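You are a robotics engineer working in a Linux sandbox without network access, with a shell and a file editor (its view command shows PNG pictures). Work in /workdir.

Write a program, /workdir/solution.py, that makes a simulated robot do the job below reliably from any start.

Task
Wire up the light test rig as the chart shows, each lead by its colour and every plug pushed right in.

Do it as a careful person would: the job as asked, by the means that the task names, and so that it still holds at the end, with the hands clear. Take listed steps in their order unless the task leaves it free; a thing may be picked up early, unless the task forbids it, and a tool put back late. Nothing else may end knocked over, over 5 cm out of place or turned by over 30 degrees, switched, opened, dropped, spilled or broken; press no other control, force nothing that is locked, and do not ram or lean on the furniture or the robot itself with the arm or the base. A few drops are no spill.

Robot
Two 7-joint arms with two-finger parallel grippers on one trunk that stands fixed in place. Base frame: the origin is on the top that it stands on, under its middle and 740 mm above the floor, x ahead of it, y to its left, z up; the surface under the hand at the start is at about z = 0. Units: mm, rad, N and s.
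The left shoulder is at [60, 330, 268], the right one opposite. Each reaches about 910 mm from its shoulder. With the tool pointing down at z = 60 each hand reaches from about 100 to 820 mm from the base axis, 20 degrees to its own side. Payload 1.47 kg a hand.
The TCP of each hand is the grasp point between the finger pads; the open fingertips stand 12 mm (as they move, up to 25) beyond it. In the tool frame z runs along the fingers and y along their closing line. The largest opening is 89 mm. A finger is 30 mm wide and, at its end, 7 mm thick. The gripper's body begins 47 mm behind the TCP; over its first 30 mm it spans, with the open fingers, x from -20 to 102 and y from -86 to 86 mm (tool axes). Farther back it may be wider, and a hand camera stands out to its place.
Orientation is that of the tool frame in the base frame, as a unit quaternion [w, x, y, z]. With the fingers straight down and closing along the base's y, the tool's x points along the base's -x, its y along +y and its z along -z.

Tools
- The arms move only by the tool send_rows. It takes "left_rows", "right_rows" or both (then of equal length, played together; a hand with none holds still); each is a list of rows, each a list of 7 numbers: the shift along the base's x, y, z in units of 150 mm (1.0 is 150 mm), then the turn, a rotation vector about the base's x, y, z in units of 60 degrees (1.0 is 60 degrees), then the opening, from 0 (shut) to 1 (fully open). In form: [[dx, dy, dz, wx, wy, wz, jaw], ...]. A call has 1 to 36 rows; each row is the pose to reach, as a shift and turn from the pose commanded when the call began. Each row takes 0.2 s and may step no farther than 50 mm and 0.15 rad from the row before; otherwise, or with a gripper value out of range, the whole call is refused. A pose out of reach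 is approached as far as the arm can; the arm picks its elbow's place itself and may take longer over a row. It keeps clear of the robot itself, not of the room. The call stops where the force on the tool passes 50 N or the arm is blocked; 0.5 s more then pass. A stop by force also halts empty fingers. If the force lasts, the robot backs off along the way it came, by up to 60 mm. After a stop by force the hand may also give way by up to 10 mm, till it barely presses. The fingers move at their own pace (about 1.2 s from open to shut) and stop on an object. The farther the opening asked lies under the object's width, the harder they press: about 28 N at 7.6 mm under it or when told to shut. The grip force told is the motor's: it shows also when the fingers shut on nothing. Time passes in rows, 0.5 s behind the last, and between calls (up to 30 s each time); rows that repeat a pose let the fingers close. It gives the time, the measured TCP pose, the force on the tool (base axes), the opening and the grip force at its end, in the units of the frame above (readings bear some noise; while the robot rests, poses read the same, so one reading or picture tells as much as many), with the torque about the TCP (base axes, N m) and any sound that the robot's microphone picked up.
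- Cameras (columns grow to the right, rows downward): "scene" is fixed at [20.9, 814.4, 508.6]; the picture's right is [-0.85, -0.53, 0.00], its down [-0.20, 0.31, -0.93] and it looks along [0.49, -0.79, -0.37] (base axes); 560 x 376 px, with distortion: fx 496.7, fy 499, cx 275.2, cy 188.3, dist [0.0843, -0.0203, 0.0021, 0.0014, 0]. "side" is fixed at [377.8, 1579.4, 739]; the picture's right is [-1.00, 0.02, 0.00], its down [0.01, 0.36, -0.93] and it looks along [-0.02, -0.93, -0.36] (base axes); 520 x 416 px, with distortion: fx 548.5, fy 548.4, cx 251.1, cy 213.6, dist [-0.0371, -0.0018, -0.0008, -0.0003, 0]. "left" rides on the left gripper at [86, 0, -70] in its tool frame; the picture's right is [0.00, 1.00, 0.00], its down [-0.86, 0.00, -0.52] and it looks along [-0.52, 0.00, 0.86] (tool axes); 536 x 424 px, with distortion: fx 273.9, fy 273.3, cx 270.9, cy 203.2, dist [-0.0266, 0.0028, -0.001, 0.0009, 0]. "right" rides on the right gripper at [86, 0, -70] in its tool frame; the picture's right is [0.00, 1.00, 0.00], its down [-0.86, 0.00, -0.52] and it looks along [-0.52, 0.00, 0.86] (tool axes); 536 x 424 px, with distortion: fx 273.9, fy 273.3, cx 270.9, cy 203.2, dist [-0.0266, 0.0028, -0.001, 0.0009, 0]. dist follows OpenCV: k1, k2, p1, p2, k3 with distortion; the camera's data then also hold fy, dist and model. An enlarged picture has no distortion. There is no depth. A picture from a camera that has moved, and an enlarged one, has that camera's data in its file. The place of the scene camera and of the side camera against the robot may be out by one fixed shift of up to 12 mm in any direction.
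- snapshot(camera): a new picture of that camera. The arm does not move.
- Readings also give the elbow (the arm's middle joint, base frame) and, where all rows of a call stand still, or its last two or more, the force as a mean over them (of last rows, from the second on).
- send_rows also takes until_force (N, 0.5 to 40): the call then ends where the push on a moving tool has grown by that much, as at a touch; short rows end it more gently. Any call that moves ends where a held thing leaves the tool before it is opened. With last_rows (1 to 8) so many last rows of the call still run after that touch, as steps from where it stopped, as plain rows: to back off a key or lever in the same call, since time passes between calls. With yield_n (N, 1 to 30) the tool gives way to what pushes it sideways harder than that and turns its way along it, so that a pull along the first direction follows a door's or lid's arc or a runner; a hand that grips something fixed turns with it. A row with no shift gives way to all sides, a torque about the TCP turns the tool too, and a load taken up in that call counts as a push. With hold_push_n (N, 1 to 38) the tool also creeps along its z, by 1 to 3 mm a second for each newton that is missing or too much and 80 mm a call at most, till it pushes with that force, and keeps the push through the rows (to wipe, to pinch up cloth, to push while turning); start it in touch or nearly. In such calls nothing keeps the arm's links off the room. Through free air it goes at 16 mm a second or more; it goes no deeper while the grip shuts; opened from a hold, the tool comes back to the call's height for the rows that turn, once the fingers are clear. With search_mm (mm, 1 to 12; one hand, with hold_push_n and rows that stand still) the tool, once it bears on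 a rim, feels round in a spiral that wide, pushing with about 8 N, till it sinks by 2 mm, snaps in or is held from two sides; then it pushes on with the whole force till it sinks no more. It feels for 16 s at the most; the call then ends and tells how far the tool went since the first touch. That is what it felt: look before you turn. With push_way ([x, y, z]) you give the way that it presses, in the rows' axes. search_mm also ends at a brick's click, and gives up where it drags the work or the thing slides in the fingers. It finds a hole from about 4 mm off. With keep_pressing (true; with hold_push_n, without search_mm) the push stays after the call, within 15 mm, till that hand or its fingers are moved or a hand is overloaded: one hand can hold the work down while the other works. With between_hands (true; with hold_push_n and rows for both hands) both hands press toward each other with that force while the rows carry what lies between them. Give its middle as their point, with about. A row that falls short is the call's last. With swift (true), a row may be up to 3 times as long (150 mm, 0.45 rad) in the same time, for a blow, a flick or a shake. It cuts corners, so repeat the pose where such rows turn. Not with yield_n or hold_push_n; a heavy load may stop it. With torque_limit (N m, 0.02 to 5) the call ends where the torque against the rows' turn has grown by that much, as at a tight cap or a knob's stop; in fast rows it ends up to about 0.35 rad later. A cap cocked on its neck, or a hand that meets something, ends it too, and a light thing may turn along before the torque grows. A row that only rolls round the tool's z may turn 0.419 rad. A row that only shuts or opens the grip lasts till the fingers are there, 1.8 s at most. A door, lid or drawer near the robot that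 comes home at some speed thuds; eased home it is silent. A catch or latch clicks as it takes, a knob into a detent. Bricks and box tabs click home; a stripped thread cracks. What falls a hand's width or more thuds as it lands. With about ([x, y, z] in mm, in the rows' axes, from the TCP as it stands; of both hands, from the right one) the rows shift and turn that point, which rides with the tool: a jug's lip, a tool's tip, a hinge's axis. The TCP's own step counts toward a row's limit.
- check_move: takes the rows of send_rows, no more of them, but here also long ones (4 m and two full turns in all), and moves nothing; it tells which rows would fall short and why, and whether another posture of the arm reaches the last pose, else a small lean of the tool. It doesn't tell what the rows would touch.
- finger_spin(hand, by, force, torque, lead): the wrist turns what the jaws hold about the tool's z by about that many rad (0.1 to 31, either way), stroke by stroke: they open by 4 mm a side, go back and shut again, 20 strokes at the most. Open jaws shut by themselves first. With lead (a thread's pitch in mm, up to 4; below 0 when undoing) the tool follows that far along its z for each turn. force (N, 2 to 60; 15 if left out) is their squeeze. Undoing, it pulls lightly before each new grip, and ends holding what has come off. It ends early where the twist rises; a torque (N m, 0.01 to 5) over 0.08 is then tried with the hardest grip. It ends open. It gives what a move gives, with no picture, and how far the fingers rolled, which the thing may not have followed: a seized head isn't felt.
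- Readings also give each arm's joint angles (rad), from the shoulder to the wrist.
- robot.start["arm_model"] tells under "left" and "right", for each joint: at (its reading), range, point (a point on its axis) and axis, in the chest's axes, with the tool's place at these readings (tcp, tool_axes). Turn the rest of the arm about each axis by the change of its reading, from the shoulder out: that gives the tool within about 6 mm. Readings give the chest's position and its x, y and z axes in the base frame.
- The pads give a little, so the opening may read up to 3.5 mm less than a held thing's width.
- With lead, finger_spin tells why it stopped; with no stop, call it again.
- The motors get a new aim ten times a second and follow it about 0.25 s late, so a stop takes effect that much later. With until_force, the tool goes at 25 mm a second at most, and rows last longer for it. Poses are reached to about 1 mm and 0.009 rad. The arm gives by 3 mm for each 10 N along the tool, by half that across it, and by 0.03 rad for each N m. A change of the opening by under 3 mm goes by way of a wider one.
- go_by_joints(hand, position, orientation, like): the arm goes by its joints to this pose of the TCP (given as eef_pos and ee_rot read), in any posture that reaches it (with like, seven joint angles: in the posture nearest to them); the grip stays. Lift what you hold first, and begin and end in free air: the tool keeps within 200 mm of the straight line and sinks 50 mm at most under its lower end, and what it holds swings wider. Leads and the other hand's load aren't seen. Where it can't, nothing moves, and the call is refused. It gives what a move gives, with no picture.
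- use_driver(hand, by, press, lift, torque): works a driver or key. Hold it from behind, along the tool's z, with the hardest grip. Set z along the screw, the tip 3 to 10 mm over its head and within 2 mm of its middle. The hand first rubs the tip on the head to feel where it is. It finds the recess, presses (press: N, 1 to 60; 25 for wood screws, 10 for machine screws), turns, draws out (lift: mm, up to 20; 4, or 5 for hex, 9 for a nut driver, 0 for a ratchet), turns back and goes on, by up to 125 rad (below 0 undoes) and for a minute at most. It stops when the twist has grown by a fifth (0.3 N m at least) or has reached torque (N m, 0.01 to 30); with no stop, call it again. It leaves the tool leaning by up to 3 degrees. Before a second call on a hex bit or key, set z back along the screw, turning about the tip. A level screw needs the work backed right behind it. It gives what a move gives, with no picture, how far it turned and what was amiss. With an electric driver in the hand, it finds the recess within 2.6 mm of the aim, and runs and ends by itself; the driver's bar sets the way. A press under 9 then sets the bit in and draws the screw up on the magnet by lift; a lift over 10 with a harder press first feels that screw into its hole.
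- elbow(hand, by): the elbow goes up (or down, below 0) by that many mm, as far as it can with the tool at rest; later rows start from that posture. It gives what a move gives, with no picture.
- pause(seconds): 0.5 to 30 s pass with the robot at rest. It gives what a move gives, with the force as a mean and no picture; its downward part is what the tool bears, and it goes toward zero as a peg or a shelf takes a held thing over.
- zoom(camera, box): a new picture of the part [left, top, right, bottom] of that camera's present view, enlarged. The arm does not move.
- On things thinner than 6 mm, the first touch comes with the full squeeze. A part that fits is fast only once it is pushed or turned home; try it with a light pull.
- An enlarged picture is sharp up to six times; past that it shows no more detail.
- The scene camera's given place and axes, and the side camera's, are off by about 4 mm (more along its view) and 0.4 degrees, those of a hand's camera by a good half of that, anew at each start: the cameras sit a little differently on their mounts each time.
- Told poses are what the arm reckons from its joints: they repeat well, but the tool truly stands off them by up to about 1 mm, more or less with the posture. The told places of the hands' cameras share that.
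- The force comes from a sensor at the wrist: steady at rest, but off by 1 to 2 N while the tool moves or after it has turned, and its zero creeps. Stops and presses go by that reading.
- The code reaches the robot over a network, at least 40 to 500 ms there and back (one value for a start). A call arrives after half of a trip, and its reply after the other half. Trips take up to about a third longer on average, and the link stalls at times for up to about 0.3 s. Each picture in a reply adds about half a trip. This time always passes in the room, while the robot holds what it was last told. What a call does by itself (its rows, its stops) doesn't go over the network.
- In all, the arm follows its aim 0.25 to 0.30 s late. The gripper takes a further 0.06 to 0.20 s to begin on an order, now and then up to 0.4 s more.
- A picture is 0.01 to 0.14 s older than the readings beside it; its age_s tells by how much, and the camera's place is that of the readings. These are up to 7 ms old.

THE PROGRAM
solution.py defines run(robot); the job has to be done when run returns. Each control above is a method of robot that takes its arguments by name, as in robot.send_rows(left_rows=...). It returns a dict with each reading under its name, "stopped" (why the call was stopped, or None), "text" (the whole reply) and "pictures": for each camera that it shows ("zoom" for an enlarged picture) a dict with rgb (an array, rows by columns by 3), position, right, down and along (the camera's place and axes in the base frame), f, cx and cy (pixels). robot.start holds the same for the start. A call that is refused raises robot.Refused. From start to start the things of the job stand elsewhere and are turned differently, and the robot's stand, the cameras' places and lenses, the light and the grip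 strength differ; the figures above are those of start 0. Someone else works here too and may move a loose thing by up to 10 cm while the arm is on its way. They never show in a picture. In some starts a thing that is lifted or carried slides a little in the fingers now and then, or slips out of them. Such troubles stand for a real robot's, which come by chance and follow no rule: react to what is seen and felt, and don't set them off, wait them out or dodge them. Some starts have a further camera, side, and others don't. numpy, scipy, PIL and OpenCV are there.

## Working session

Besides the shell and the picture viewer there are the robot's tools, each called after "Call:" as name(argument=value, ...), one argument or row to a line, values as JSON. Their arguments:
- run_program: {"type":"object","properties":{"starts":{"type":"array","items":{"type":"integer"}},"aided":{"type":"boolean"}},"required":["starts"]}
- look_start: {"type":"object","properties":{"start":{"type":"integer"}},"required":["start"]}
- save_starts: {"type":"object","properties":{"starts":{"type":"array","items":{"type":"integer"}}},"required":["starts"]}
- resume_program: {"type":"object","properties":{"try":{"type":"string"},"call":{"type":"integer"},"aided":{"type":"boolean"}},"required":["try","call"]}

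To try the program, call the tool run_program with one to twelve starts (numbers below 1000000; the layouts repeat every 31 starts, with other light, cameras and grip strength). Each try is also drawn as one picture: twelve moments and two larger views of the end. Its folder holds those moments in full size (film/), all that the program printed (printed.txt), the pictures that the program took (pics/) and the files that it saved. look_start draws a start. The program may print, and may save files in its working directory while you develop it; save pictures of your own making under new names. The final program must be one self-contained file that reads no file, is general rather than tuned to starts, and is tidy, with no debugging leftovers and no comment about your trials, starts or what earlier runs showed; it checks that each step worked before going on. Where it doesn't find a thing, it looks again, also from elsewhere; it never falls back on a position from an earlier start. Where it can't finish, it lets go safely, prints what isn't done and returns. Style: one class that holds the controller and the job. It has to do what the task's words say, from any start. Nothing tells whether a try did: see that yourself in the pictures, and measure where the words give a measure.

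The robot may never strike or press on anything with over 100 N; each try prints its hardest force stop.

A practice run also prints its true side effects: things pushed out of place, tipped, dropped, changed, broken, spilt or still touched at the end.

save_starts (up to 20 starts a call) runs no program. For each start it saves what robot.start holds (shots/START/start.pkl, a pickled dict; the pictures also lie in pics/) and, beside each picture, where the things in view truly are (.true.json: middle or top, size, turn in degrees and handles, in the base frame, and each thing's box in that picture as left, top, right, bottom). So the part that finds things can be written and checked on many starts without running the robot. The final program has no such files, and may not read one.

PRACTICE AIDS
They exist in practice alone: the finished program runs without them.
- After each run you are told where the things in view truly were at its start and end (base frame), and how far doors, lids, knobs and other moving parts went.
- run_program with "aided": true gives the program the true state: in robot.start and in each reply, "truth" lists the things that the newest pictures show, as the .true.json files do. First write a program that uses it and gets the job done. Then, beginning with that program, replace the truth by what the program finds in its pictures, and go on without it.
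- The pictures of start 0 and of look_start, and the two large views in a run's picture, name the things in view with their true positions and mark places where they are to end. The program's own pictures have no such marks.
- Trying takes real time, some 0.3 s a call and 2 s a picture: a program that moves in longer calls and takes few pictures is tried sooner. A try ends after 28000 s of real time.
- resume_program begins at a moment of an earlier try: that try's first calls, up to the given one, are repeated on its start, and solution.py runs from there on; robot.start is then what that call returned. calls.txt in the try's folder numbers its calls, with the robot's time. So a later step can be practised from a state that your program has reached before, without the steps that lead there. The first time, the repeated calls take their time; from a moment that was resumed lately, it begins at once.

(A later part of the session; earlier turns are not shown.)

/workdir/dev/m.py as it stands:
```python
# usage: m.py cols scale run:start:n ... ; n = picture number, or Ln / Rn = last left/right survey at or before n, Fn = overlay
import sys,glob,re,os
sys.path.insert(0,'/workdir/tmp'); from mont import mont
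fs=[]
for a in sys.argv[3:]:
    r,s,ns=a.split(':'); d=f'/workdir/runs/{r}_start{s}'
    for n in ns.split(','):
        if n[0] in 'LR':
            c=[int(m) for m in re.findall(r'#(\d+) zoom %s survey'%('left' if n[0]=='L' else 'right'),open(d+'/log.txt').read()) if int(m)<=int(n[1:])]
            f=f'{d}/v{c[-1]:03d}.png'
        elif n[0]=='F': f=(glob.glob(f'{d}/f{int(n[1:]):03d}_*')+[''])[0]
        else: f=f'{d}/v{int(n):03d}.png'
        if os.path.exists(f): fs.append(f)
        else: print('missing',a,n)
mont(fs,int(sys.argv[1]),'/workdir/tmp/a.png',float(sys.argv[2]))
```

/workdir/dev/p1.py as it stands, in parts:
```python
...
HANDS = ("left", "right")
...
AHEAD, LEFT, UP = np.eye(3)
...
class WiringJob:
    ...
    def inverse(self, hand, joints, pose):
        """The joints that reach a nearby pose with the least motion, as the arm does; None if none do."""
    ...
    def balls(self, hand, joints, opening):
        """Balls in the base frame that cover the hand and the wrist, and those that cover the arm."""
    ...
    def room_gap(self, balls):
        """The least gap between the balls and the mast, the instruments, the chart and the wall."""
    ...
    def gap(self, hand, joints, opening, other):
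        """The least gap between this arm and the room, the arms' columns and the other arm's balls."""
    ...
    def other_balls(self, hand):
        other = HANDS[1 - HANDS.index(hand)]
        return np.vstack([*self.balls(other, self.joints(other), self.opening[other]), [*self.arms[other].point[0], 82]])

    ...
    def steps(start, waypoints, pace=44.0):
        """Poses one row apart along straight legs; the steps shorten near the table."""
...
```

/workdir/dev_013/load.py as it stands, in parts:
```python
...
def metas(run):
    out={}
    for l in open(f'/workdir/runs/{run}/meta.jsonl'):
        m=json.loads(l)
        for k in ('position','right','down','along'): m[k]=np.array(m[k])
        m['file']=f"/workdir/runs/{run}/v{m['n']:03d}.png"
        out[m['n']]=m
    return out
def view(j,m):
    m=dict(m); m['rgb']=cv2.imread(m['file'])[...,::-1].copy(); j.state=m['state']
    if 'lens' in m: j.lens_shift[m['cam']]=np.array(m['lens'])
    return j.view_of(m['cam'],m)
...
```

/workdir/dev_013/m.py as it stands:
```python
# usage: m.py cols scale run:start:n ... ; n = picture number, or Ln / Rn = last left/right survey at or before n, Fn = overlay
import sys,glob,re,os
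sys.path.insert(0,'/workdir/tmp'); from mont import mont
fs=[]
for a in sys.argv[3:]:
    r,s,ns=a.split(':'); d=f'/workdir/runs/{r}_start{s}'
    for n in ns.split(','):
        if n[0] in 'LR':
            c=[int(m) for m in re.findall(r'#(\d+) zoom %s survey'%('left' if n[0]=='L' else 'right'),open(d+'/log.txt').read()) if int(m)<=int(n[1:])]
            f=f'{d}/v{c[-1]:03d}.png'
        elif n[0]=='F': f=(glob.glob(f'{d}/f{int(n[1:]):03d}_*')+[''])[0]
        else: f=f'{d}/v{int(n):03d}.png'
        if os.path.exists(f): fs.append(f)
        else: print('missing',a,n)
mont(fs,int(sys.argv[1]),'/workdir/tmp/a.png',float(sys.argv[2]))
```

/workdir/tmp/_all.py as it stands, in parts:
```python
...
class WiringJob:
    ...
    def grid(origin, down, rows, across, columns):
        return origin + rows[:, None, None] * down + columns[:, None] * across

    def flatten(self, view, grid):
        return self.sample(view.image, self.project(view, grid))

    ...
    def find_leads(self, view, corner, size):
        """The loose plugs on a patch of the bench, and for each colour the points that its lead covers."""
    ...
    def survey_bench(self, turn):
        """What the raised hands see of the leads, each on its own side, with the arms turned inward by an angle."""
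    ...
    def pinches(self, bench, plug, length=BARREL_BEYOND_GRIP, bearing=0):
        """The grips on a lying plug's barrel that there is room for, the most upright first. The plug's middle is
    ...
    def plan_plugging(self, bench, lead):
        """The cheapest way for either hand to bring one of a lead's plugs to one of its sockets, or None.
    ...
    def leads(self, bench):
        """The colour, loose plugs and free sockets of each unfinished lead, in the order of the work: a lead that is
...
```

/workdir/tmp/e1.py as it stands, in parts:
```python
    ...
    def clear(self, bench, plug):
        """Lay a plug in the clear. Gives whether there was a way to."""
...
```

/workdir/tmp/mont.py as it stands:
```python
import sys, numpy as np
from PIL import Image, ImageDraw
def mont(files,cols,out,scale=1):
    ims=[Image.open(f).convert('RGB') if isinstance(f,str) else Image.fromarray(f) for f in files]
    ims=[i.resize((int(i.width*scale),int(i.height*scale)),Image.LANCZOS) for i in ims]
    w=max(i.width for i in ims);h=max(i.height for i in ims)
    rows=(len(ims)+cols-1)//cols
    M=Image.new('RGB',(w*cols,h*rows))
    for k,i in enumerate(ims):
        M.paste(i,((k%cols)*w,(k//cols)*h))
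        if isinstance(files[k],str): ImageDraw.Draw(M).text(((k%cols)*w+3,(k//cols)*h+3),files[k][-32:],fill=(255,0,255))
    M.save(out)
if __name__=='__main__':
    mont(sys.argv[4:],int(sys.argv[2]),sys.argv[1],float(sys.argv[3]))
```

```bash
cd /workdir; python3 dev/sum.py 016 0 | cut -c1-330; grep -n "stopped" runs/016_start0/log.txt | grep -v "it sank" | cut -c1-330; grep -i "force\b\|166" runs/016_start0/calls.txt | head -5; head -5 runs/016_start0/calls.txt
```

```text
== 016_start0
#27 plan left red [224 -177 6] [224 -184 7 95 6 0] 1 23 z7.5 S72 H73/-0.5 PT11.6(0.4 -0.8)
#45 plan right red [228 67 6] [230 73 10 -110 2 0] 3 22 z10.7 S86 H71/-0.03 PT10.1(0.06 1.1)
#62 plan left blue [363 -152 6] [362 -159 7 85 6 0] 9 19 z7.5 S67 H73/-0.8 PT15.4(-0.2 -0.3)
#82 plan left blue [392 -183 6] [390 -190 7 75 6 0] 8 25 z7.5 S70 H73/-1.0 PT15.2(0.4 -0.19)
#102 plan right black [225 -39 6] [223 -32 7 -70 6 0] 10 18 z7.5 S54 H66/-0.2 PT14.3(0.4 0.8)
#121 plan left black [282 -21 6] [276 -25 7 30 6 0] 5 12 z7.5 S65 H61/-0.03 PT14.2(0.5 0.10)
#138 plan right yellow [354 -17 6] [353 -10 10 -80 2 0] 4 19 z10.7 <thud#144> !!#144['heard: thud', 'stops so far: 1, the hardest at 166 N', 'stopped in row 1 (right hand): the force on the tool passed its limit at 166 N (the readings are from after th'] #144 SETBACK the fingers did not close on the yellow plug alone
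#149 plan right yellow [354 -24 6] [353 -17 10 -80 2 0] 4 19 z10.7 S86 H72/-1.4 PT9.4(-0.13 2.1)
#166 plan right yellow [249 -20 6] [251 -13 7 -110 6 0] 6 22 z7.5 S77 H73/-5.3 PT9.4(-0.3 0.7) 1T2.2 3T0.1 4T0.8 5T-0. 6T-0. 8T-0. 9T0.7 10T6.3 10T5.5 
 t=480.7 (872
204:#144 t=255.8 (489) right set_opening<shut<pinch_plug n=1 [371.2 -18.3 30.1 -79.7 5.4 3.8] F[-3.6 -0.4 -4.7] w32.8 q ['heard: thud', 'stops so far: 1, the hardest at 166 N', 'stopped in row 1 (right hand): the force on the tool passed its limit at 166 N (the readings are from after th']
166 296.1 s zoom
1 1.6 s send_rows
2 3.6 s go_by_joints
3 5.2 s send_rows
4 7.2 s go_by_joints
5 8.9 s go_by_joints
```

```bash
cd /workdir && sed -n '/^#139 /,/^#146 /p' runs/016_start0/log.txt | cut -c1-330; sed -n '/^#152 /,/^#156 /p' runs/016_start0/log.txt | cut -c1-250; ls runs/016_start0/pics | grep -E "^14[0-9]"; python3 dev/m.py 3 1.0 016:0:L138,141,152
```

```text
#139 t=248.0 (468) right swing n=0 [287.1 -69.5 549.1 -79.9 0.07 -0.09] F[0.10 0.4 -0.6] w25.6 q[0.8 -0.10 0.00 1.1 0.00 2.1 -0.9] 
#140 t=250.8 (471) right  n=11 [353.4 -6.8 110.8 -80.1 2.0 -0.01] F[0.4 0.20 -0.4] w25.6 q[0.8 0.00 0.00 2.3 -0.00 0.8 -0.9] 
#141 zoom right see_plug<pinch_plug [('yellow plug', [354.0, -15.0, 7.0], 9.0, 90)]
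   * hover (yellow [354.5 -20.0] -80.00 1.30) (yellow [314.0 -24.5] -80.00 1.28)
   * refine yellow [354.5 -20.0 6.9] -80.00 1.30 [-0.9 3.2 -0.8 0.9] 0.47
   * pinch [352.2 -9.4 10.7 -79.1 2.0 0.00]
#142 t=252.6 (475) right lower_onto<pinch_plug n=3 [352.0 -8.5 28.8 -79.3 2.2 -0.12] F[0.00 0.4 -0.20] w25.6 q 
#143 t=254.2 (481) right lower_onto<pinch_plug n=5 [352.5 -9.3 10.7 -79.3 2.2 -0.12] F[0.20 0.20 0.7] w25.6 q 
#144 t=255.8 (489) right set_opening<shut<pinch_plug n=1 [371.2 -18.3 30.1 -79.7 5.4 3.8] F[-3.6 -0.4 -4.7] w32.8 q ['heard: thud', 'stops so far: 1, the hardest at 166 N', 'stopped in row 1 (right hand): the force on the tool passed its limit at 166 N (the readings are from after th']
   * SETBACK the fingers did not close on the yellow plug alone
#145 t=257.3 (491) right set_opening<let_go n=1 [372.5 -15.1 33.0 -79.7 3.0 2.7] F[0.00 -0.10 -0.10] w24.8 q 
#146 t=260.6 (494) right park<let_go n=13 [294.4 -72.1 551.2 -79.4 -2.7 -1.2] F[0.6 0.00 -0.9] w24.8 q[0.8 -0.10 -0.00 1.1 0.10 2.1 -0.9] 
#152 zoom right see_plug<pinch_plug [('yellow plug', [355.0, -22.0, 7.0], 10.0, 90)]
   * hover (yellow [354.5 -24.5] -80.00 1.29) (black [341.0 -8.0] -140.00 0.72)
   * refine yellow [354.5 -24.5 6.9] -80.00 1.29 [0.17 1.4 -0.12 -0.7] 0.52
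   * pinch [353.5 -16.0 10.7 -80.7 2.0 0.00]
#153 t=275.2 (518) right lower_onto<pinch_plug n=3 [353.8 -15.2 28.5 -80.7 2.3 -0.18] F[0.10 -0.10 -0.10] w24.8 q 
#154 t=276.9 (522) right lower_onto<pinch_plug n=5 [353.6 -16.6 10.8 -80.7 2.3 -0.18] F[0.10 0.3 0.7] w24.8 q 
#155 t=278.3 (528) right set_opening<shut<pinch_plug n=1 [353.5 -16.6 10.9 -80.7 2.3 -0.18] F[-0.20 0.10 0.4] w13.6 q 
#156 t=281.8 (545) right  n=14 [409.9 51.9 76.2 -0.11 5.2 0.12] F[-1.3 -3.7 1.4] w13.6 q[0.7 0.3 0.20 2.1 -0.20 0.7 -2.2] 
147_zoom.json
147_zoom.png
148_zoom.json
148_zoom.png
```

View /workdir/tmp/a.png

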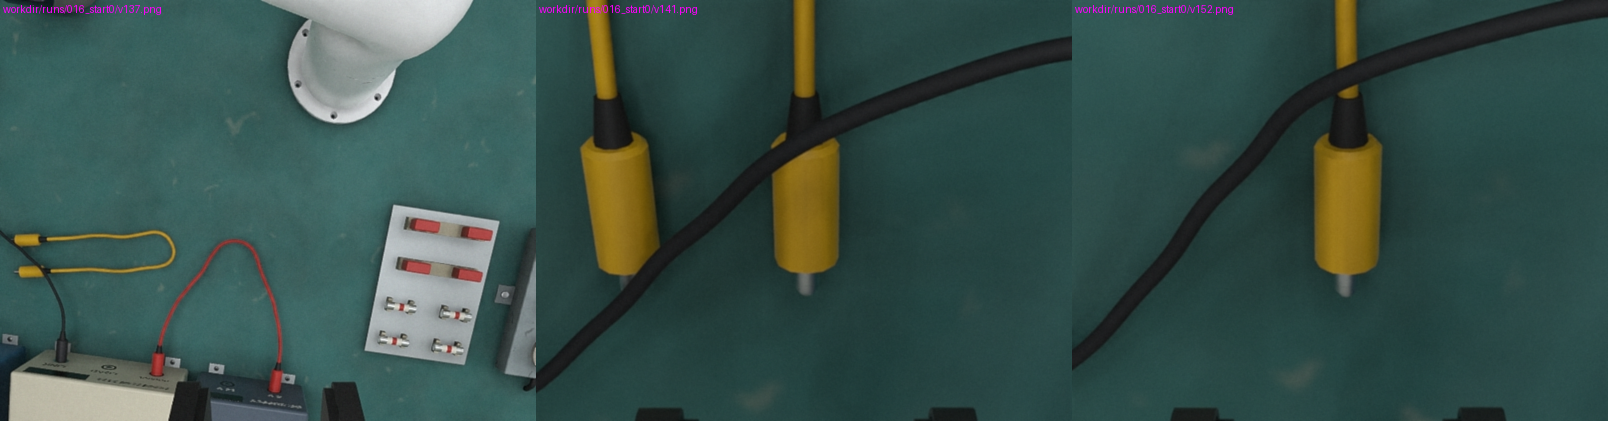

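```bash
cd /workdir && for s in 1 3 6; do python3 dev/sum.py 016 $s | sed -E 's/ S[0-9]+ H[^ ]*//; s/SETBACK (the |something is in the )?/!/g; s/ 6\]/]/' | cut -c1-170 | head -22; done
```

```text
== 016_start1
#29 plan left red [209 -101] [206 -107 10 70 2 0] 1 20 z7.5 PT10.6(-0.16 0.5)
#46 plan left blue [375 -123] [371 -129 7 55 6 0] 9 15 z7.5 PT15.1(-0.7 0.8)
#65 plan left blue [342 -101] [339 -107 7 60 6 0] 8 16 z7.5 PT15.2(-0.6 0.3)
#82 clear right red [287 34] [307 252 4 -154 0 0] (232 -301) -45 <pop#89>
#96 plan right black [306 44] [304 51 7 -75 6 0] 10 24 z7.5 #101 !fingers' way beside the black plug
#105 plan right black [306 44] [304 51 7 -75 6 0] 10 24 z7.5 #110 !fingers' way beside the black plug
#114 plan right black [339 56] [337 63 7 -75 6 0] 10 24 z7.5 PT14.2(0.09 1.1)
#131 clear right black [293 11] [296 6 10 -55 2 0] (-6 0) 0 z10.7
#145 plan right black [315 16] [308 16 10 -5 2 0] 5 11 z10.7 PF10.3(-0.5 1.2) H65/7.3 PT17.0(-0.00 -0.4)
#170 plan right yellow [356 128] [359 135 10 -115 2 0] 6 23 z10.7 PT9.1(-0.01 1.7)
#190 clear left yellow [416 106] [374 81 4 35 0 0] (48 -4) 0
#204 plan left yellow [353 146] [346 143 7 30 6 0] 4 12 z10.7 PT9.9(-0.9 1.9)
#221 plan right red [261 -33] [268 -30 10 -155 2 0] 3 27 z10.7 PT10.9(-0.12 0.8) 1F0 3T-0. #258 !arm fell short #265 idle 1 #272 idle 2 #279 idle 3 1F0 3T-0. 4T0.5 5T-0. 
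 t=601.1 (1124
== 016_start3
#27 plan left red [207 -141] [209 -148 7 110 6 0] 1 22 z7.5
#44 plan left red [213 -108] [208 -104 7 -40 6 0] 3 16 z10.7 PT9.5(0.5 2.2)
#61 clear right red [311 -32] [309 -25 7 -80 6 0] (7 0) 0 z7.5
#77 clear right red [242 -36] [240 -29 7 -75 6 0] (7 0) 0 z7.5
#91 clear right red [275 -18] [271 -12 7 -60 6 0] (7 0) 0 z10.7
#105 plan right blue [348 -159] [352 -165 7 120 6 0] 9 30 z7.5 PT15.5(-0.08 -0.18)
#122 plan left blue [303 -206] [307 -212 7 120 6 0] 8 23 z7.5 PT14.7(-0.5 0.9)
#139 plan right yellow [375 -20] [374 -13 7 -85 6 0] 6 20 z7.5 PT10.3(-0.07 0.8)
#157 plan right black [201 74] [202 81 7 -95 6 0] 10 22 z7.5 PT14.9(0.5 0.07)
#176 plan left black [305 119] [300 113 10 55 2 0] 5 14 z7.5 PT14.4(-0.03 0.8)
#194 clear left yellow [420 -35] [291 -98 4 22 0 0] (144 3) 0 #197 !fingers' way beside the yellow lead
#201 clear left red [366 -45] [360 -41 10 -30 2 0] (7 0) 0 z10.7
#215 clear left red [362 32] [355 33 7 -10 6 0] (7 0) 0 z10.7
#229 clear left red [360 89] [353 91 7 -15 6 0] (7 0) 0 z10.7
#243 clear left red [362 47] [355 48 7 -10 6 0] (7 0) 0 z10.7
#257 clear left yellow [420 -35] [381 -62 4 31 0 0] (48 2) 0
#271 plan left yellow [342 38] [337 33 10 45 2 0] 4 14 z10.7 PT10.1(0.11 1.7)
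#290 clear left red [360 104] [353 105 7 -10 6 0] (7 0) 0 z7.5
#304 clear right red [318 58] [313 62 7 -40 6 0] (7 0) 0 z10.7
#318 clear left red [362 89] [367 88 7 -15 6 0] (-6 0) 0 z10.7
#332 clear right red [342 122] [336 126 10 -35 2 0] (7 0) 0 z10.7
== 016_start6
#27 plan left red [246 -276] [246 -283 7 90 6 0] 1 21 z7.5 PT8.7(-0.9 1.3)
#48 plan right red [315 -56] [314 -49 7 -85 6 0] 3 19 z10.7 PT9.9(0.02 0.7)
#72 plan left blue [353 -215] [353 -222 7 95 6 0] 8 20 z7.5 PT13.5(0.3 2.1)
#95 clear left blue [390 -206] [387 -212 7 60 6 0] (7 0) 0 z10.7
#112 clear left blue [341 -159] [337 -165 7 60 6 0] (7 0) 0 z10.7
#129 clear left blue [360 -135] [356 -140 7 50 6 0] (7 0) 0 z10.7
#148 plan right black [263 -107] [263 -100 7 -95 6 0] 5 20 z7.5 PT14.4(-0.17 -0.01)
#168 clear right black [224 -107] [223 -100 7 -85 6 0] (7 0) 0 z7.5
#185 clear left black [231 -113] [224 -111 7 -10 6 0] (7 0) 0 z7.5
#199 clear left black [228 -110] [221 -108 7 170 6 0] (7 180) 0 z7.5
#213 plan right yellow [345 -65] [343 -58 10 -75 2 0] 6 18 z10.7
#232 plan right yellow [344 -86] [337 -89 10 25 2 0] 6 11 z7.5 PT9.8(-0.4 0.5)
#249 plan left yellow [314 -51] [312 -58 7 80 6 0] 4 19 z7.5 PT8.7(-0.4 1.4)
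#268 clear left blue [297 -158] [294 -164 7 60 6 0] (7 0) 0 z7.5
#282 clear left blue [311 -132] [306 -138 7 55 6 0] (7 0) 0 z7.5
#296 clear left blue [335 -180] [329 -184 7 35 6 0] (7 0) 0 z10.7
#310 clear left black [230 -110] [235 -111 7 -15 6 0] (-6 0) 0 z7.5
#326 clear left black [228 -111] [234 -112 7 170 6 0] (-6 180) 0 z7.5
#340 clear left black [228 -110] [244 -112 7 -10 6 0] (-16 0) 0 z7.5
#354 clear left blue [314 -132] [309 -137 7 -130 6 0] (7 180) 0 z10.7
#368 clear left blue [335 -180] [329 -184 7 -145 6 0] (7 180) 0 z10.7
```

```bash
cd /workdir && cat > dev/replay.py <<'E'
exec(open('/workdir/dev/load.py').read())
import collections
class Why(WiringJob):
    why=collections.Counter()
    def rehearse(self, hand, start, joints, waypoints, opening, caution):
        r=super().rehearse(hand,start,joints,waypoints,opening,caution)
        if r is None:
            other,(low,high)=self.other_balls(hand),self.arms[hand].limits; gaps=[self.gap(hand,joints,opening,other)]; w='dip'
            least=min(0.02+0.08*caution,np.minimum(joints-low,high-joints).min()-0.01)
            for pose in self.steps(start,waypoints):
                q=self.inverse(hand,joints,pose)
                if q is None: w='ik'; break
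                room=np.minimum(q-low,high-q); gaps.append(self.gap(hand,q,opening,other))
                if room.min()<least: w=f'limit{room.argmin()}'; break
                if np.abs(q-joints).max()>0.8-0.3*caution: w='swing'; break
                if gaps[-1]<min(1.5+1.5*caution,gaps[0]-1): w='room' if self.room_gap(np.vstack(self.balls(hand,q,opening)))<=gaps[-1]+1e-6 else 'self'; break
                joints=q
            f=sys._getframe(2).f_code.co_name
            self.why[hand,f,w,tuple(int(v) for v in np.round(pose[:4]/20)*20)]+=1
        return r
def at(run,n):
    M=metas(run); j=Why.__new__(Why); m=M[n]
    keep,loc=pickle.load(open(f'/workdir/runs/{run}/s{n:03d}.pkl','rb')); j.__dict__.update(keep); v=view(j,m)
    return j,v,loc
def survey(run,n):
    M=metas(run); ks=[max(k for k,m in M.items() if k<=n and m['who'].startswith('survey') and m['cam']==h) for h in HANDS]
    views={h:at(run,k)[1] for h,k in zip(HANDS,ks)}; j=at(run,ks[1])[0]
    j.swing=lambda *a:None; j.park=lambda *a:None; j.look=lambda h,*a:views[h]
    return j,j.survey_bench(0)
def explain(run,n,colour):
    j,b=survey(run,n); Why.why.clear()
    lead=[l for l in j.leads(b) if l.colour==colour][0]
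    p=j.plan_plugging(b,lead)
    print(run,n,'wall',round(j.face.wall),'bumps',j.bumps,[(q.point[:2].round(),q.yaw,len(list(j.pinches(b,q)))) for q in lead.plugs],[s.point.round() for s in lead.sockets],p and (p.hand,p.socket.number,round(p.cost)))
    for k,v in Why.why.most_common(8): print('   ',v,*k)
    return j,b,p
E
cat > tmp/x.py <<'E'
exec(open('/workdir/dev/replay.py').read())
explain('016_start3',229,'red'); j,b,p=explain('016_start3',27,'red'); print(p.fetch.joints, p.fetch.ready)
explain('016_start6',185,'black'); explain('016_start6',296,'blue')
E
python3 tmp/x.py; sed -n '/^#28 /,/^#35 /p' runs/016_start3/log.txt | cut -c1-200;  sed -n '/^#215 /,/^#222 /p' runs/016_start6/log.txt | cut -c1-200
```

```text
016_start3 229 wall -634 bumps 0 [(array([360.,  90.]), np.float64(-14.999999999999996), 7)] [array([454., 260.,  42.])] None
    1 left descents limit6 (320, 100, 340, -40)
    1 left descents limit6 (300, 100, 360, -40)
    1 left descents limit6 (380, 60, 360, -40)
    1 left descents limit6 (260, 100, 400, -60)
    1 left descents limit6 (260, 100, 440, -60)
    1 left descents limit6 (320, 80, 240, -40)
    1 left descents limit6 (320, 80, 220, -20)
    1 left descents limit6 (360, 40, 340, -40)
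016_start3 27 wall -634 bumps 0 [(array([ 245., -128.]), np.float64(110.0), 7), (array([ 208., -142.]), np.float64(110.0), 7)] [array([453., 259.,  42.]), array([454., 110.,  42.])] ('left', 1, 22)
    10 right route_to_socket limit3 (180, -140, 80, 100)
    10 right route_to_socket limit3 (180, -140, 80, 120)
    10 right route_to_socket limit3 (180, -160, 80, 100)
    8 right descents limit3 (220, -160, 80, 100)
    4 right route_to_socket limit6 (380, 20, 120, 40)
    4 right route_to_socket limit6 (320, 80, 120, 40)
    3 right route_to_socket limit6 (340, 80, 120, 40)
    3 right route_to_socket limit6 (280, 80, 120, 40)
[1.26 0.48 0.   2.   0.01 0.76 0.04] [ 1.26 -0.1   0.    1.1   0.    2.14  0.04]
016_start6 185 wall -677 bumps 0 [(array([ 232., -113.]), np.float64(-10.000000000000004), 7)] [array([ 458., -452.,   42.])] None
016_start6 296 wall -677 bumps 0 [(array([ 335., -180.]), np.float64(35.0), 7)] [array([ 457., -391.,   42.])] None
    2 right descents limit6 (260, -160, 420, 0)
    1 right descents limit6 (340, -180, 260, 20)
    1 right descents limit6 (320, -180, 260, 20)
    1 right descents limit6 (400, -160, 300, 20)
    1 right descents limit6 (280, -180, 220, 20)
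    1 right descents limit6 (260, -180, 200, 20)
    1 right descents limit6 (320, -140, 440, 0)
    1 right descents limit6 (300, -160, 420, 0)
#28 t=37.1 (48) left swing n=0 [164.0 0.3 548.8 110.0 0.09 0.07] F[-0.5 -0.10 0.4] w88.7 q[1.2 -0.10 0.00 1.1 0.00 2.1 0.00] 
#29 t=39.9 (51) left  n=11 [213.5 -157.3 107.3 110.2 6.1 -0.10] F[-0.6 0.10 0.10] w24.9 q[1.2 0.3 0.00 1.9 -0.00 1.0 0.00] 
#30 zoom left see_plug<pinch_plug [('red plug', [208.0, -141.0, 7.0], 18.0, 90)]
   * hover (red [243.5 -126.5] 110.00 1.39) (red [206.0 -140.0] 110.00 1.37)
   * refine red [206.0 -140.0 6.9] 110.00 1.37 [0.5 -0.19 -0.2 -0.6] 0.51
   * pinch [208.9 -147.0 7.5 109.4 6.0 0.00]
#31 t=41.5 (53) left lower_onto<pinch_plug n=3 [209.0 -149.2 25.5 109.6 6.0 -0.13] F[-0.3 -0.20 0.3] w24.9 q 
#32 t=43.2 (55) left lower_onto<pinch_plug n=5 [208.9 -146.8 7.3 109.6 6.0 -0.13] F[0.10 0.00 0.00] w24.9 q 
#33 t=44.4 (58) left set_opening<shut<pinch_plug n=1 [208.9 -146.7 7.2 109.6 6.0 -0.13] F[-0.10 -0.20 0.10] w13.9 q 
#34 t=48.5 (70) left  n=17 [409.7 212.2 74.2 0.5 6.1 -0.02] F[0.9 -0.20 -0.5] w13.9 q[1.0 -0.20 -0.6 2.7 -0.3 0.5 -2.6] 
#35 zoom left see_socket<insert [('red plug', [415.0, 212.0, 74.0], -71.0, 90)]
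#215 t=428.7 (716) right  n=11 [342.4 -54.4 110.8 -75.0 1.9 -0.09] F[0.3 0.3 0.10] w25.5 q[0.6 -0.10 0.20 2.4 -0.00 0.8 -1.0] 
#216 zoom right see_plug<pinch_plug [('yellow plug', [349.0, -67.0, 7.0], 16.0, 90)]
   * hover (yellow [350.0 -68.0] -75.00 1.34) (yellow [387.5 -57.5] -75.00 1.17) (black [338.0 -42.5] 150.00 0.59)
   * refine yellow [350.0 -68.0 6.9] -75.00 1.34 [-0.3 0.9 -1.0 2.0] 0.50
   * pinch [347.4 -59.7 10.7 -73.0 2.0 0.00]
#217 t=430.8 (720) right lower_onto<pinch_plug n=3 [347.6 -59.2 28.5 -73.0 2.0 0.03] F[0.00 0.20 -0.10] w25.5 q 
#218 t=432.6 (725) right lower_onto<pinch_plug n=5 [347.7 -60.0 11.3 -73.1 1.8 0.2] F[1.3 0.10 2.1] w25.5 q 
#219 t=434.4 (731) right set_opening<shut<pinch_plug n=1 [348.4 -60.0 11.2 -73.2 1.9 0.4] F[2.6 -0.10 2.3] w13.5 q 
#220 t=438.0 (742) right  n=13 [412.3 -113.1 76.8 -0.7 4.9 0.03] F[-0.3 0.00 0.00] w13.5 q[0.5 -0.00 0.10 2.5 -0.10 0.6 -2.5] 
#221 zoom right see_socket<insert [('yellow plug', [419.0, -113.0, 74.0], 119.0, 99)]
   * socket 6 [456.1 -160.4 42.0] [452.3 -158.6 43.1] 0.65
#222 zoom right see_hold<check_hold<insert [('yellow plug', [419.0, -113.0, 74.0], 119.0, 99)]
```

```bash
cd /workdir && sed -n '/^#35 /,/^#39 /p' runs/016_start3/log.txt | cut -c1-200;  sed -n '/^#222 /,/^#224 /p' runs/016_start6/log.txt | cut -c1-200; python3 dev/sum.py 016 2 12 | sed -E 's/ S[0-9]+ H[^ ]*//; s/SETBACK (the |something is in the )?/!/g; s/ 6\]/]/; s/ beside the .*//; s/fingers did not close.*/close/' | cut -c1-120 | awk '/^==/{n=0} n++<15'; python3 dev/m.py 4 0.75 016:3:F36 016:6:F222 016:1:L82 016:6:R296 016:2:R200,R300 016:12:R150,R400
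```

```text
#35 zoom left see_socket<insert [('red plug', [415.0, 212.0, 74.0], -71.0, 90)]
   * socket 1 [452.9 259.1 42.0] [449.4 258.2 45.4] 0.76
#36 zoom left see_hold<check_hold<insert [('red plug', [415.0, 212.0, 74.0], -69.0, 90)]
   * hold [-6.7 0.00 1.0] [-1.4 -0.2 -0.06 -0.7] 0.72
#37 t=53.2 (89) left lay_down n=16 [205.2 -103.6 58.7 0.5 6.1 -0.02] F[0.8 0.10 -0.4] w13.9 q[1.3 0.20 0.00 2.3 -0.20 0.6 -1.7] 
#38 t=54.2 (92) left lower_onto<lay_down n=2 [203.7 -103.4 28.4 0.5 6.1 0.09] F[0.7 0.10 -0.3] w13.9 q 
#39 t=55.8 (97) left lower_onto<lay_down n=5 [206.0 -103.1 10.9 0.5 6.1 -0.02] F[0.20 -0.10 -0.10] w13.9 q 
#222 zoom right see_hold<check_hold<insert [('yellow plug', [419.0, -113.0, 74.0], 119.0, 99)]
   * hold [-6.5 -0.00 4.5] [0.10 0.5 -0.4 -7.0] 0.76
#223 t=442.0 (751) right lay_down n=7 [284.7 -63.4 57.8 -0.7 4.9 0.03] F[0.00 0.00 0.3] w13.5 q[0.6 -0.20 0.3 2.7 -0.00 0.5 -2.2] 
#224 t=443.5 (754) right lower_onto<lay_down n=2 [283.4 -63.9 29.0 -0.6 4.9 0.02] F[0.5 0.3 0.10] w13.5 q 
== 016_start2
#27 plan left blue [371 -78] [368 -85 7 70 6 0] 8 17 z7.5 PT14.5(-0.18 0.8)
#44 plan left blue [392 -120] [388 -126 7 60 6 0] 9 24 z10.7 PT15.8(0.3 1.1)
#62 plan right black [215 -116] [215 -108 7 -90 6 0] 10 20 z7.5
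#79 plan left black [245 -122] [252 -122 10 175 2 0] 5 32 z10.7 #84 !fingers' way
#90 plan left black [246 -122] [253 -122 10 175 2 0] 5 32 z- #93 !fingers' way
#97 plan right yellow [324 92] [325 99 7 -95 6 0] 6 20 z7.5 PT9.0(-0.09 1.1)
#117 plan left yellow [371 64] [366 59 10 45 2 0] 4 14 z7.5 PT9.7(-0.2 1.1)
#139 clear left red [185 -65] [171 -151 4 -93 0 0] (88 174) 0
#156 plan left red [284 43] [276 43 10 -0 2 0] 1 14 z7.5 PT9.1(0.7 -0.11)
#176 plan right red [246 -21] [249 -15 7 -115 6 0] 3 24 z7.5 PT8.5(-1.1 1.8)
#194 clear left black [162 -15] [168 -15 7 -180 6 0] (-6 180) 0 z7.5 #200 !close
#205 clear left black [273 -113] [282 -126 7 -55 6 0] (-16 0) 0 z7.5
#219 plan right black [275 -87] [268 -85 10 -15 2 0] 5 11 z10.7 #224 !fingers' way
#228 plan right black [275 -87] [268 -85 10 -15 2 0] 5 11 z10.7 #233 !fingers' way
== 016_start12
#29 plan left red [300 -5] [301 -12 7 95 6 0] 1 20 z7.5 PT9.7(0.07 0.17)
#47 plan right red [348 92] [346 99 7 -75 6 0] 3 18 z7.5 PT8.8(0.5 1.2)
#64 plan left blue [399 -125] [400 -132 9 100 1 -10] 8 46 z11.0
#83 plan right blue [365 -98] [357 -98 10 5 2 0] 8 9 z10.7 PT14.1(0.07 1.9)
#100 plan left blue [417 -116] [412 -121 11 55 0 -15] 9 56 z- #103 !fingers' way
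#107 plan left blue [417 -116] [412 -121 11 55 0 -15] 9 56 z- #110 !fingers' way
#116 clear left blue [417 -116] [272 -206 4 -67 0 0] (184 99) 45 #119 !fingers' way
#123 plan right black [182 115] [183 121 7 -105 6 0] 10 22 z7.5 PT14.0(0.7 0.9)
#142 plan left black [254 110] [251 103 7 70 6 0] 5 17 z7.5 PT14.1(0.5 1.1)
#160 plan right yellow [389 98] [384 104 7 -55 6 0] 6 15 z7.5 PT9.5(-0.13 1.1) #179 idle 1
#185 clear right blue [413 -123] [405 -137 11 -115 0 15] (-16 0) 0 #188 !blue plug is not where it was seen
#194 plan left blue [417 -116] [412 -121 11 55 0 -15] 9 56 z- #197 !fingers' way
#204 plan left blue [417 -116] [412 -121 11 55 0 -15] 9 56 z- #207 !fingers' way
#221 clear left yellow [426 121] [388 91 4 34 0 0] (48 3) 0
```

View /workdir/tmp/a.png

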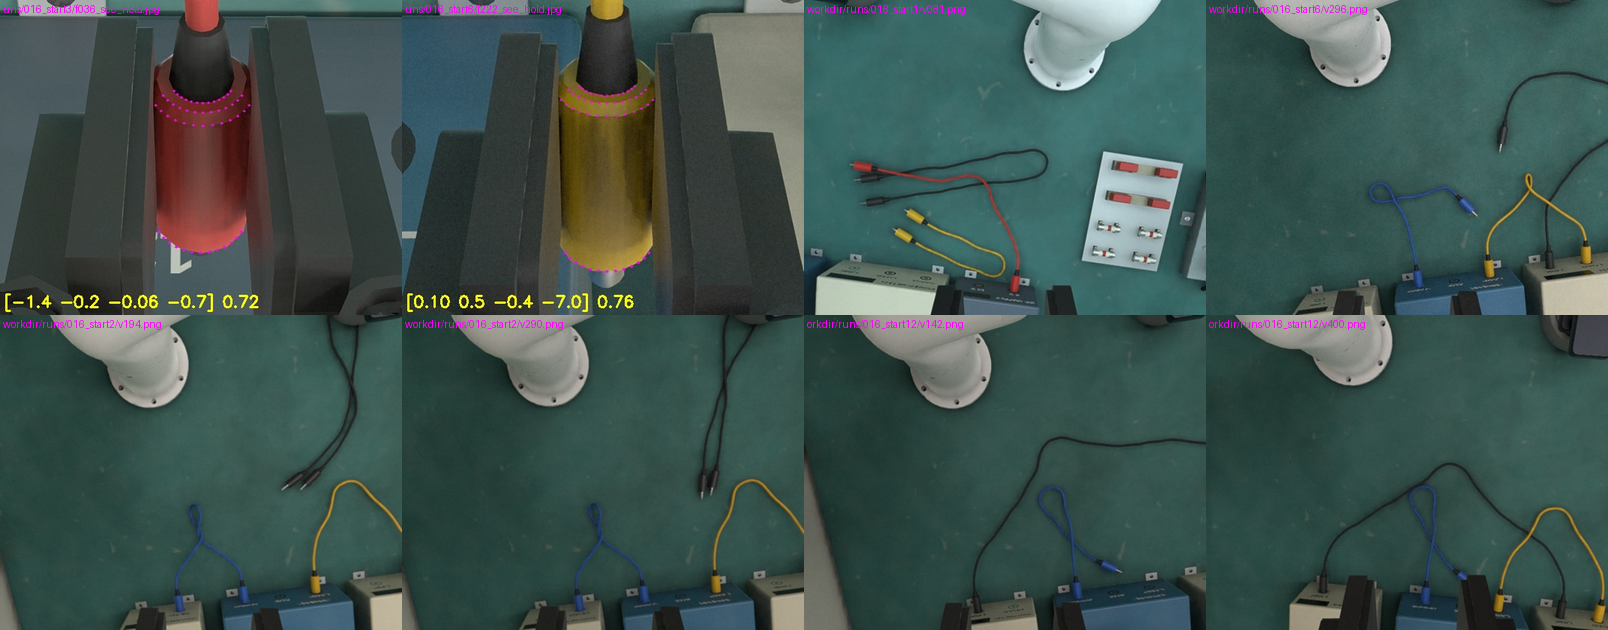

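```bash
cd /workdir && grep -h -B2 "fell short" runs/016_start*/log.txt | grep "^#" | sed -E 's/ \([0-9]+\)//; s/F\[[^]]*\]//' | cut -c1-230; cat > tmp/x.py <<'E'
exec(open('/workdir/dev/replay.py').read())
COL=dict(red=(255,0,0),yellow=(255,220,0),blue=(0,80,255),black=(0,0,0))
def pic(j,v,c,half,b):
    g=j.grid(np.r_[c[:2]-half,6.9],AHEAD,np.arange(0,2*half,half/150),LEFT,np.arange(0,2*half,half/150))
    im=rgb(j.flatten(v,g)); im=(255*(im/255)**0.6).astype(np.uint8); m=np.full_like(im,200)
    for k,P in b.covered.items():
        for p in P: cv2.circle(m,tuple(int(x) for x in ((p[:2]-c[:2]+half)*150/half)[::-1]),2,COL[k],-1)
    return np.vstack([im,m])
ims=[]
for run,n,c in (('016_start12',116,(390,-150)),('016_start1',29,(209,-101)),('016_start4',120,(400,-120))):
    j,b=survey(run,n); k=max(k for k,m in metas(run).items() if k<=n and m['who'].startswith('survey') and m['cam']=='right'); ims.append(pic(j,at(run,k)[1],np.array(c),60,b))
for run,n in (('016_start12',103),('016_start1',207)):
    j,v,loc=at(run,n); c=loc['plug'].point; ims.append(pic(j,v,c,60,j.find_leads(v,c-60,(120,120))))
mont(ims,5,'/workdir/tmp/a.png')
E
python3 tmp/x.py
```

```text
#257 t=462.0 left press_all n=2 [434.9 100.5 85.8 0.2 6.7 -0.13]  w25.2 q 
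#258 t=462.8 left lower_onto<press_home<press_all n=1 [438.1 100.6 59.1 0.3 6.5 -0.2]  w25.2 q 
#321 t=571.8 right press_all n=4 [434.8 -179.5 85.9 0.05 7.0 0.8]  w25.6 q 
#322 t=572.6 right lower_onto<press_home<press_all n=1 [437.8 -179.5 59.1 0.04 7.0 0.7]  w25.6 q 
#256 t=500.2 left press_home<press_all n=3 [436.8 99.9 86.7 -0.03 6.8 -0.5]  w25.6 q 
#257 t=502.0 left press_all n=2 [435.7 40.6 85.8 -0.03 6.8 -0.5]  w25.6 q 
#267 t=526.2 left press_home<press_all n=3 [434.2 310.1 88.8 0.11 7.1 -0.12]  w25.2 q 
#268 t=529.1 left park<approach<press_all n=11 [412.8 309.7 552.8 -34.1 1.5 0.11]  w25.2 q[-0.8 -0.10 0.7 1.1 0.10 2.1 2.5] 
#335 t=659.4 right press_home<press_all n=3 [436.4 -349.8 88.0 0.09 7.2 -0.4]  w25.6 q 
#336 t=662.2 right park<let_go n=11 [413.8 -348.0 551.6 28.0 1.4 -0.2]  w25.6 q[-1.0 -0.10 0.8 1.1 0.10 2.1 2.5] 
#186 t=309.1 left press_home<press_all n=3 [386.6 260.3 86.3 -0.11 7.0 0.12]  w25.6 q 
#187 t=310.5 left press_all n=4 [386.1 109.4 86.5 -0.10 6.9 0.2]  w25.6 q 
#211 t=348.1 left press_home<press_all n=3 [386.4 50.4 85.4 0.10 6.2 -0.3]  w25.2 q 
#212 t=350.9 left park<press_all n=11 [321.0 93.8 548.8 0.3 0.7 -0.5]  w25.2 q[0.5 -0.10 0.20 1.1 0.00 2.1 -2.4] 
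```

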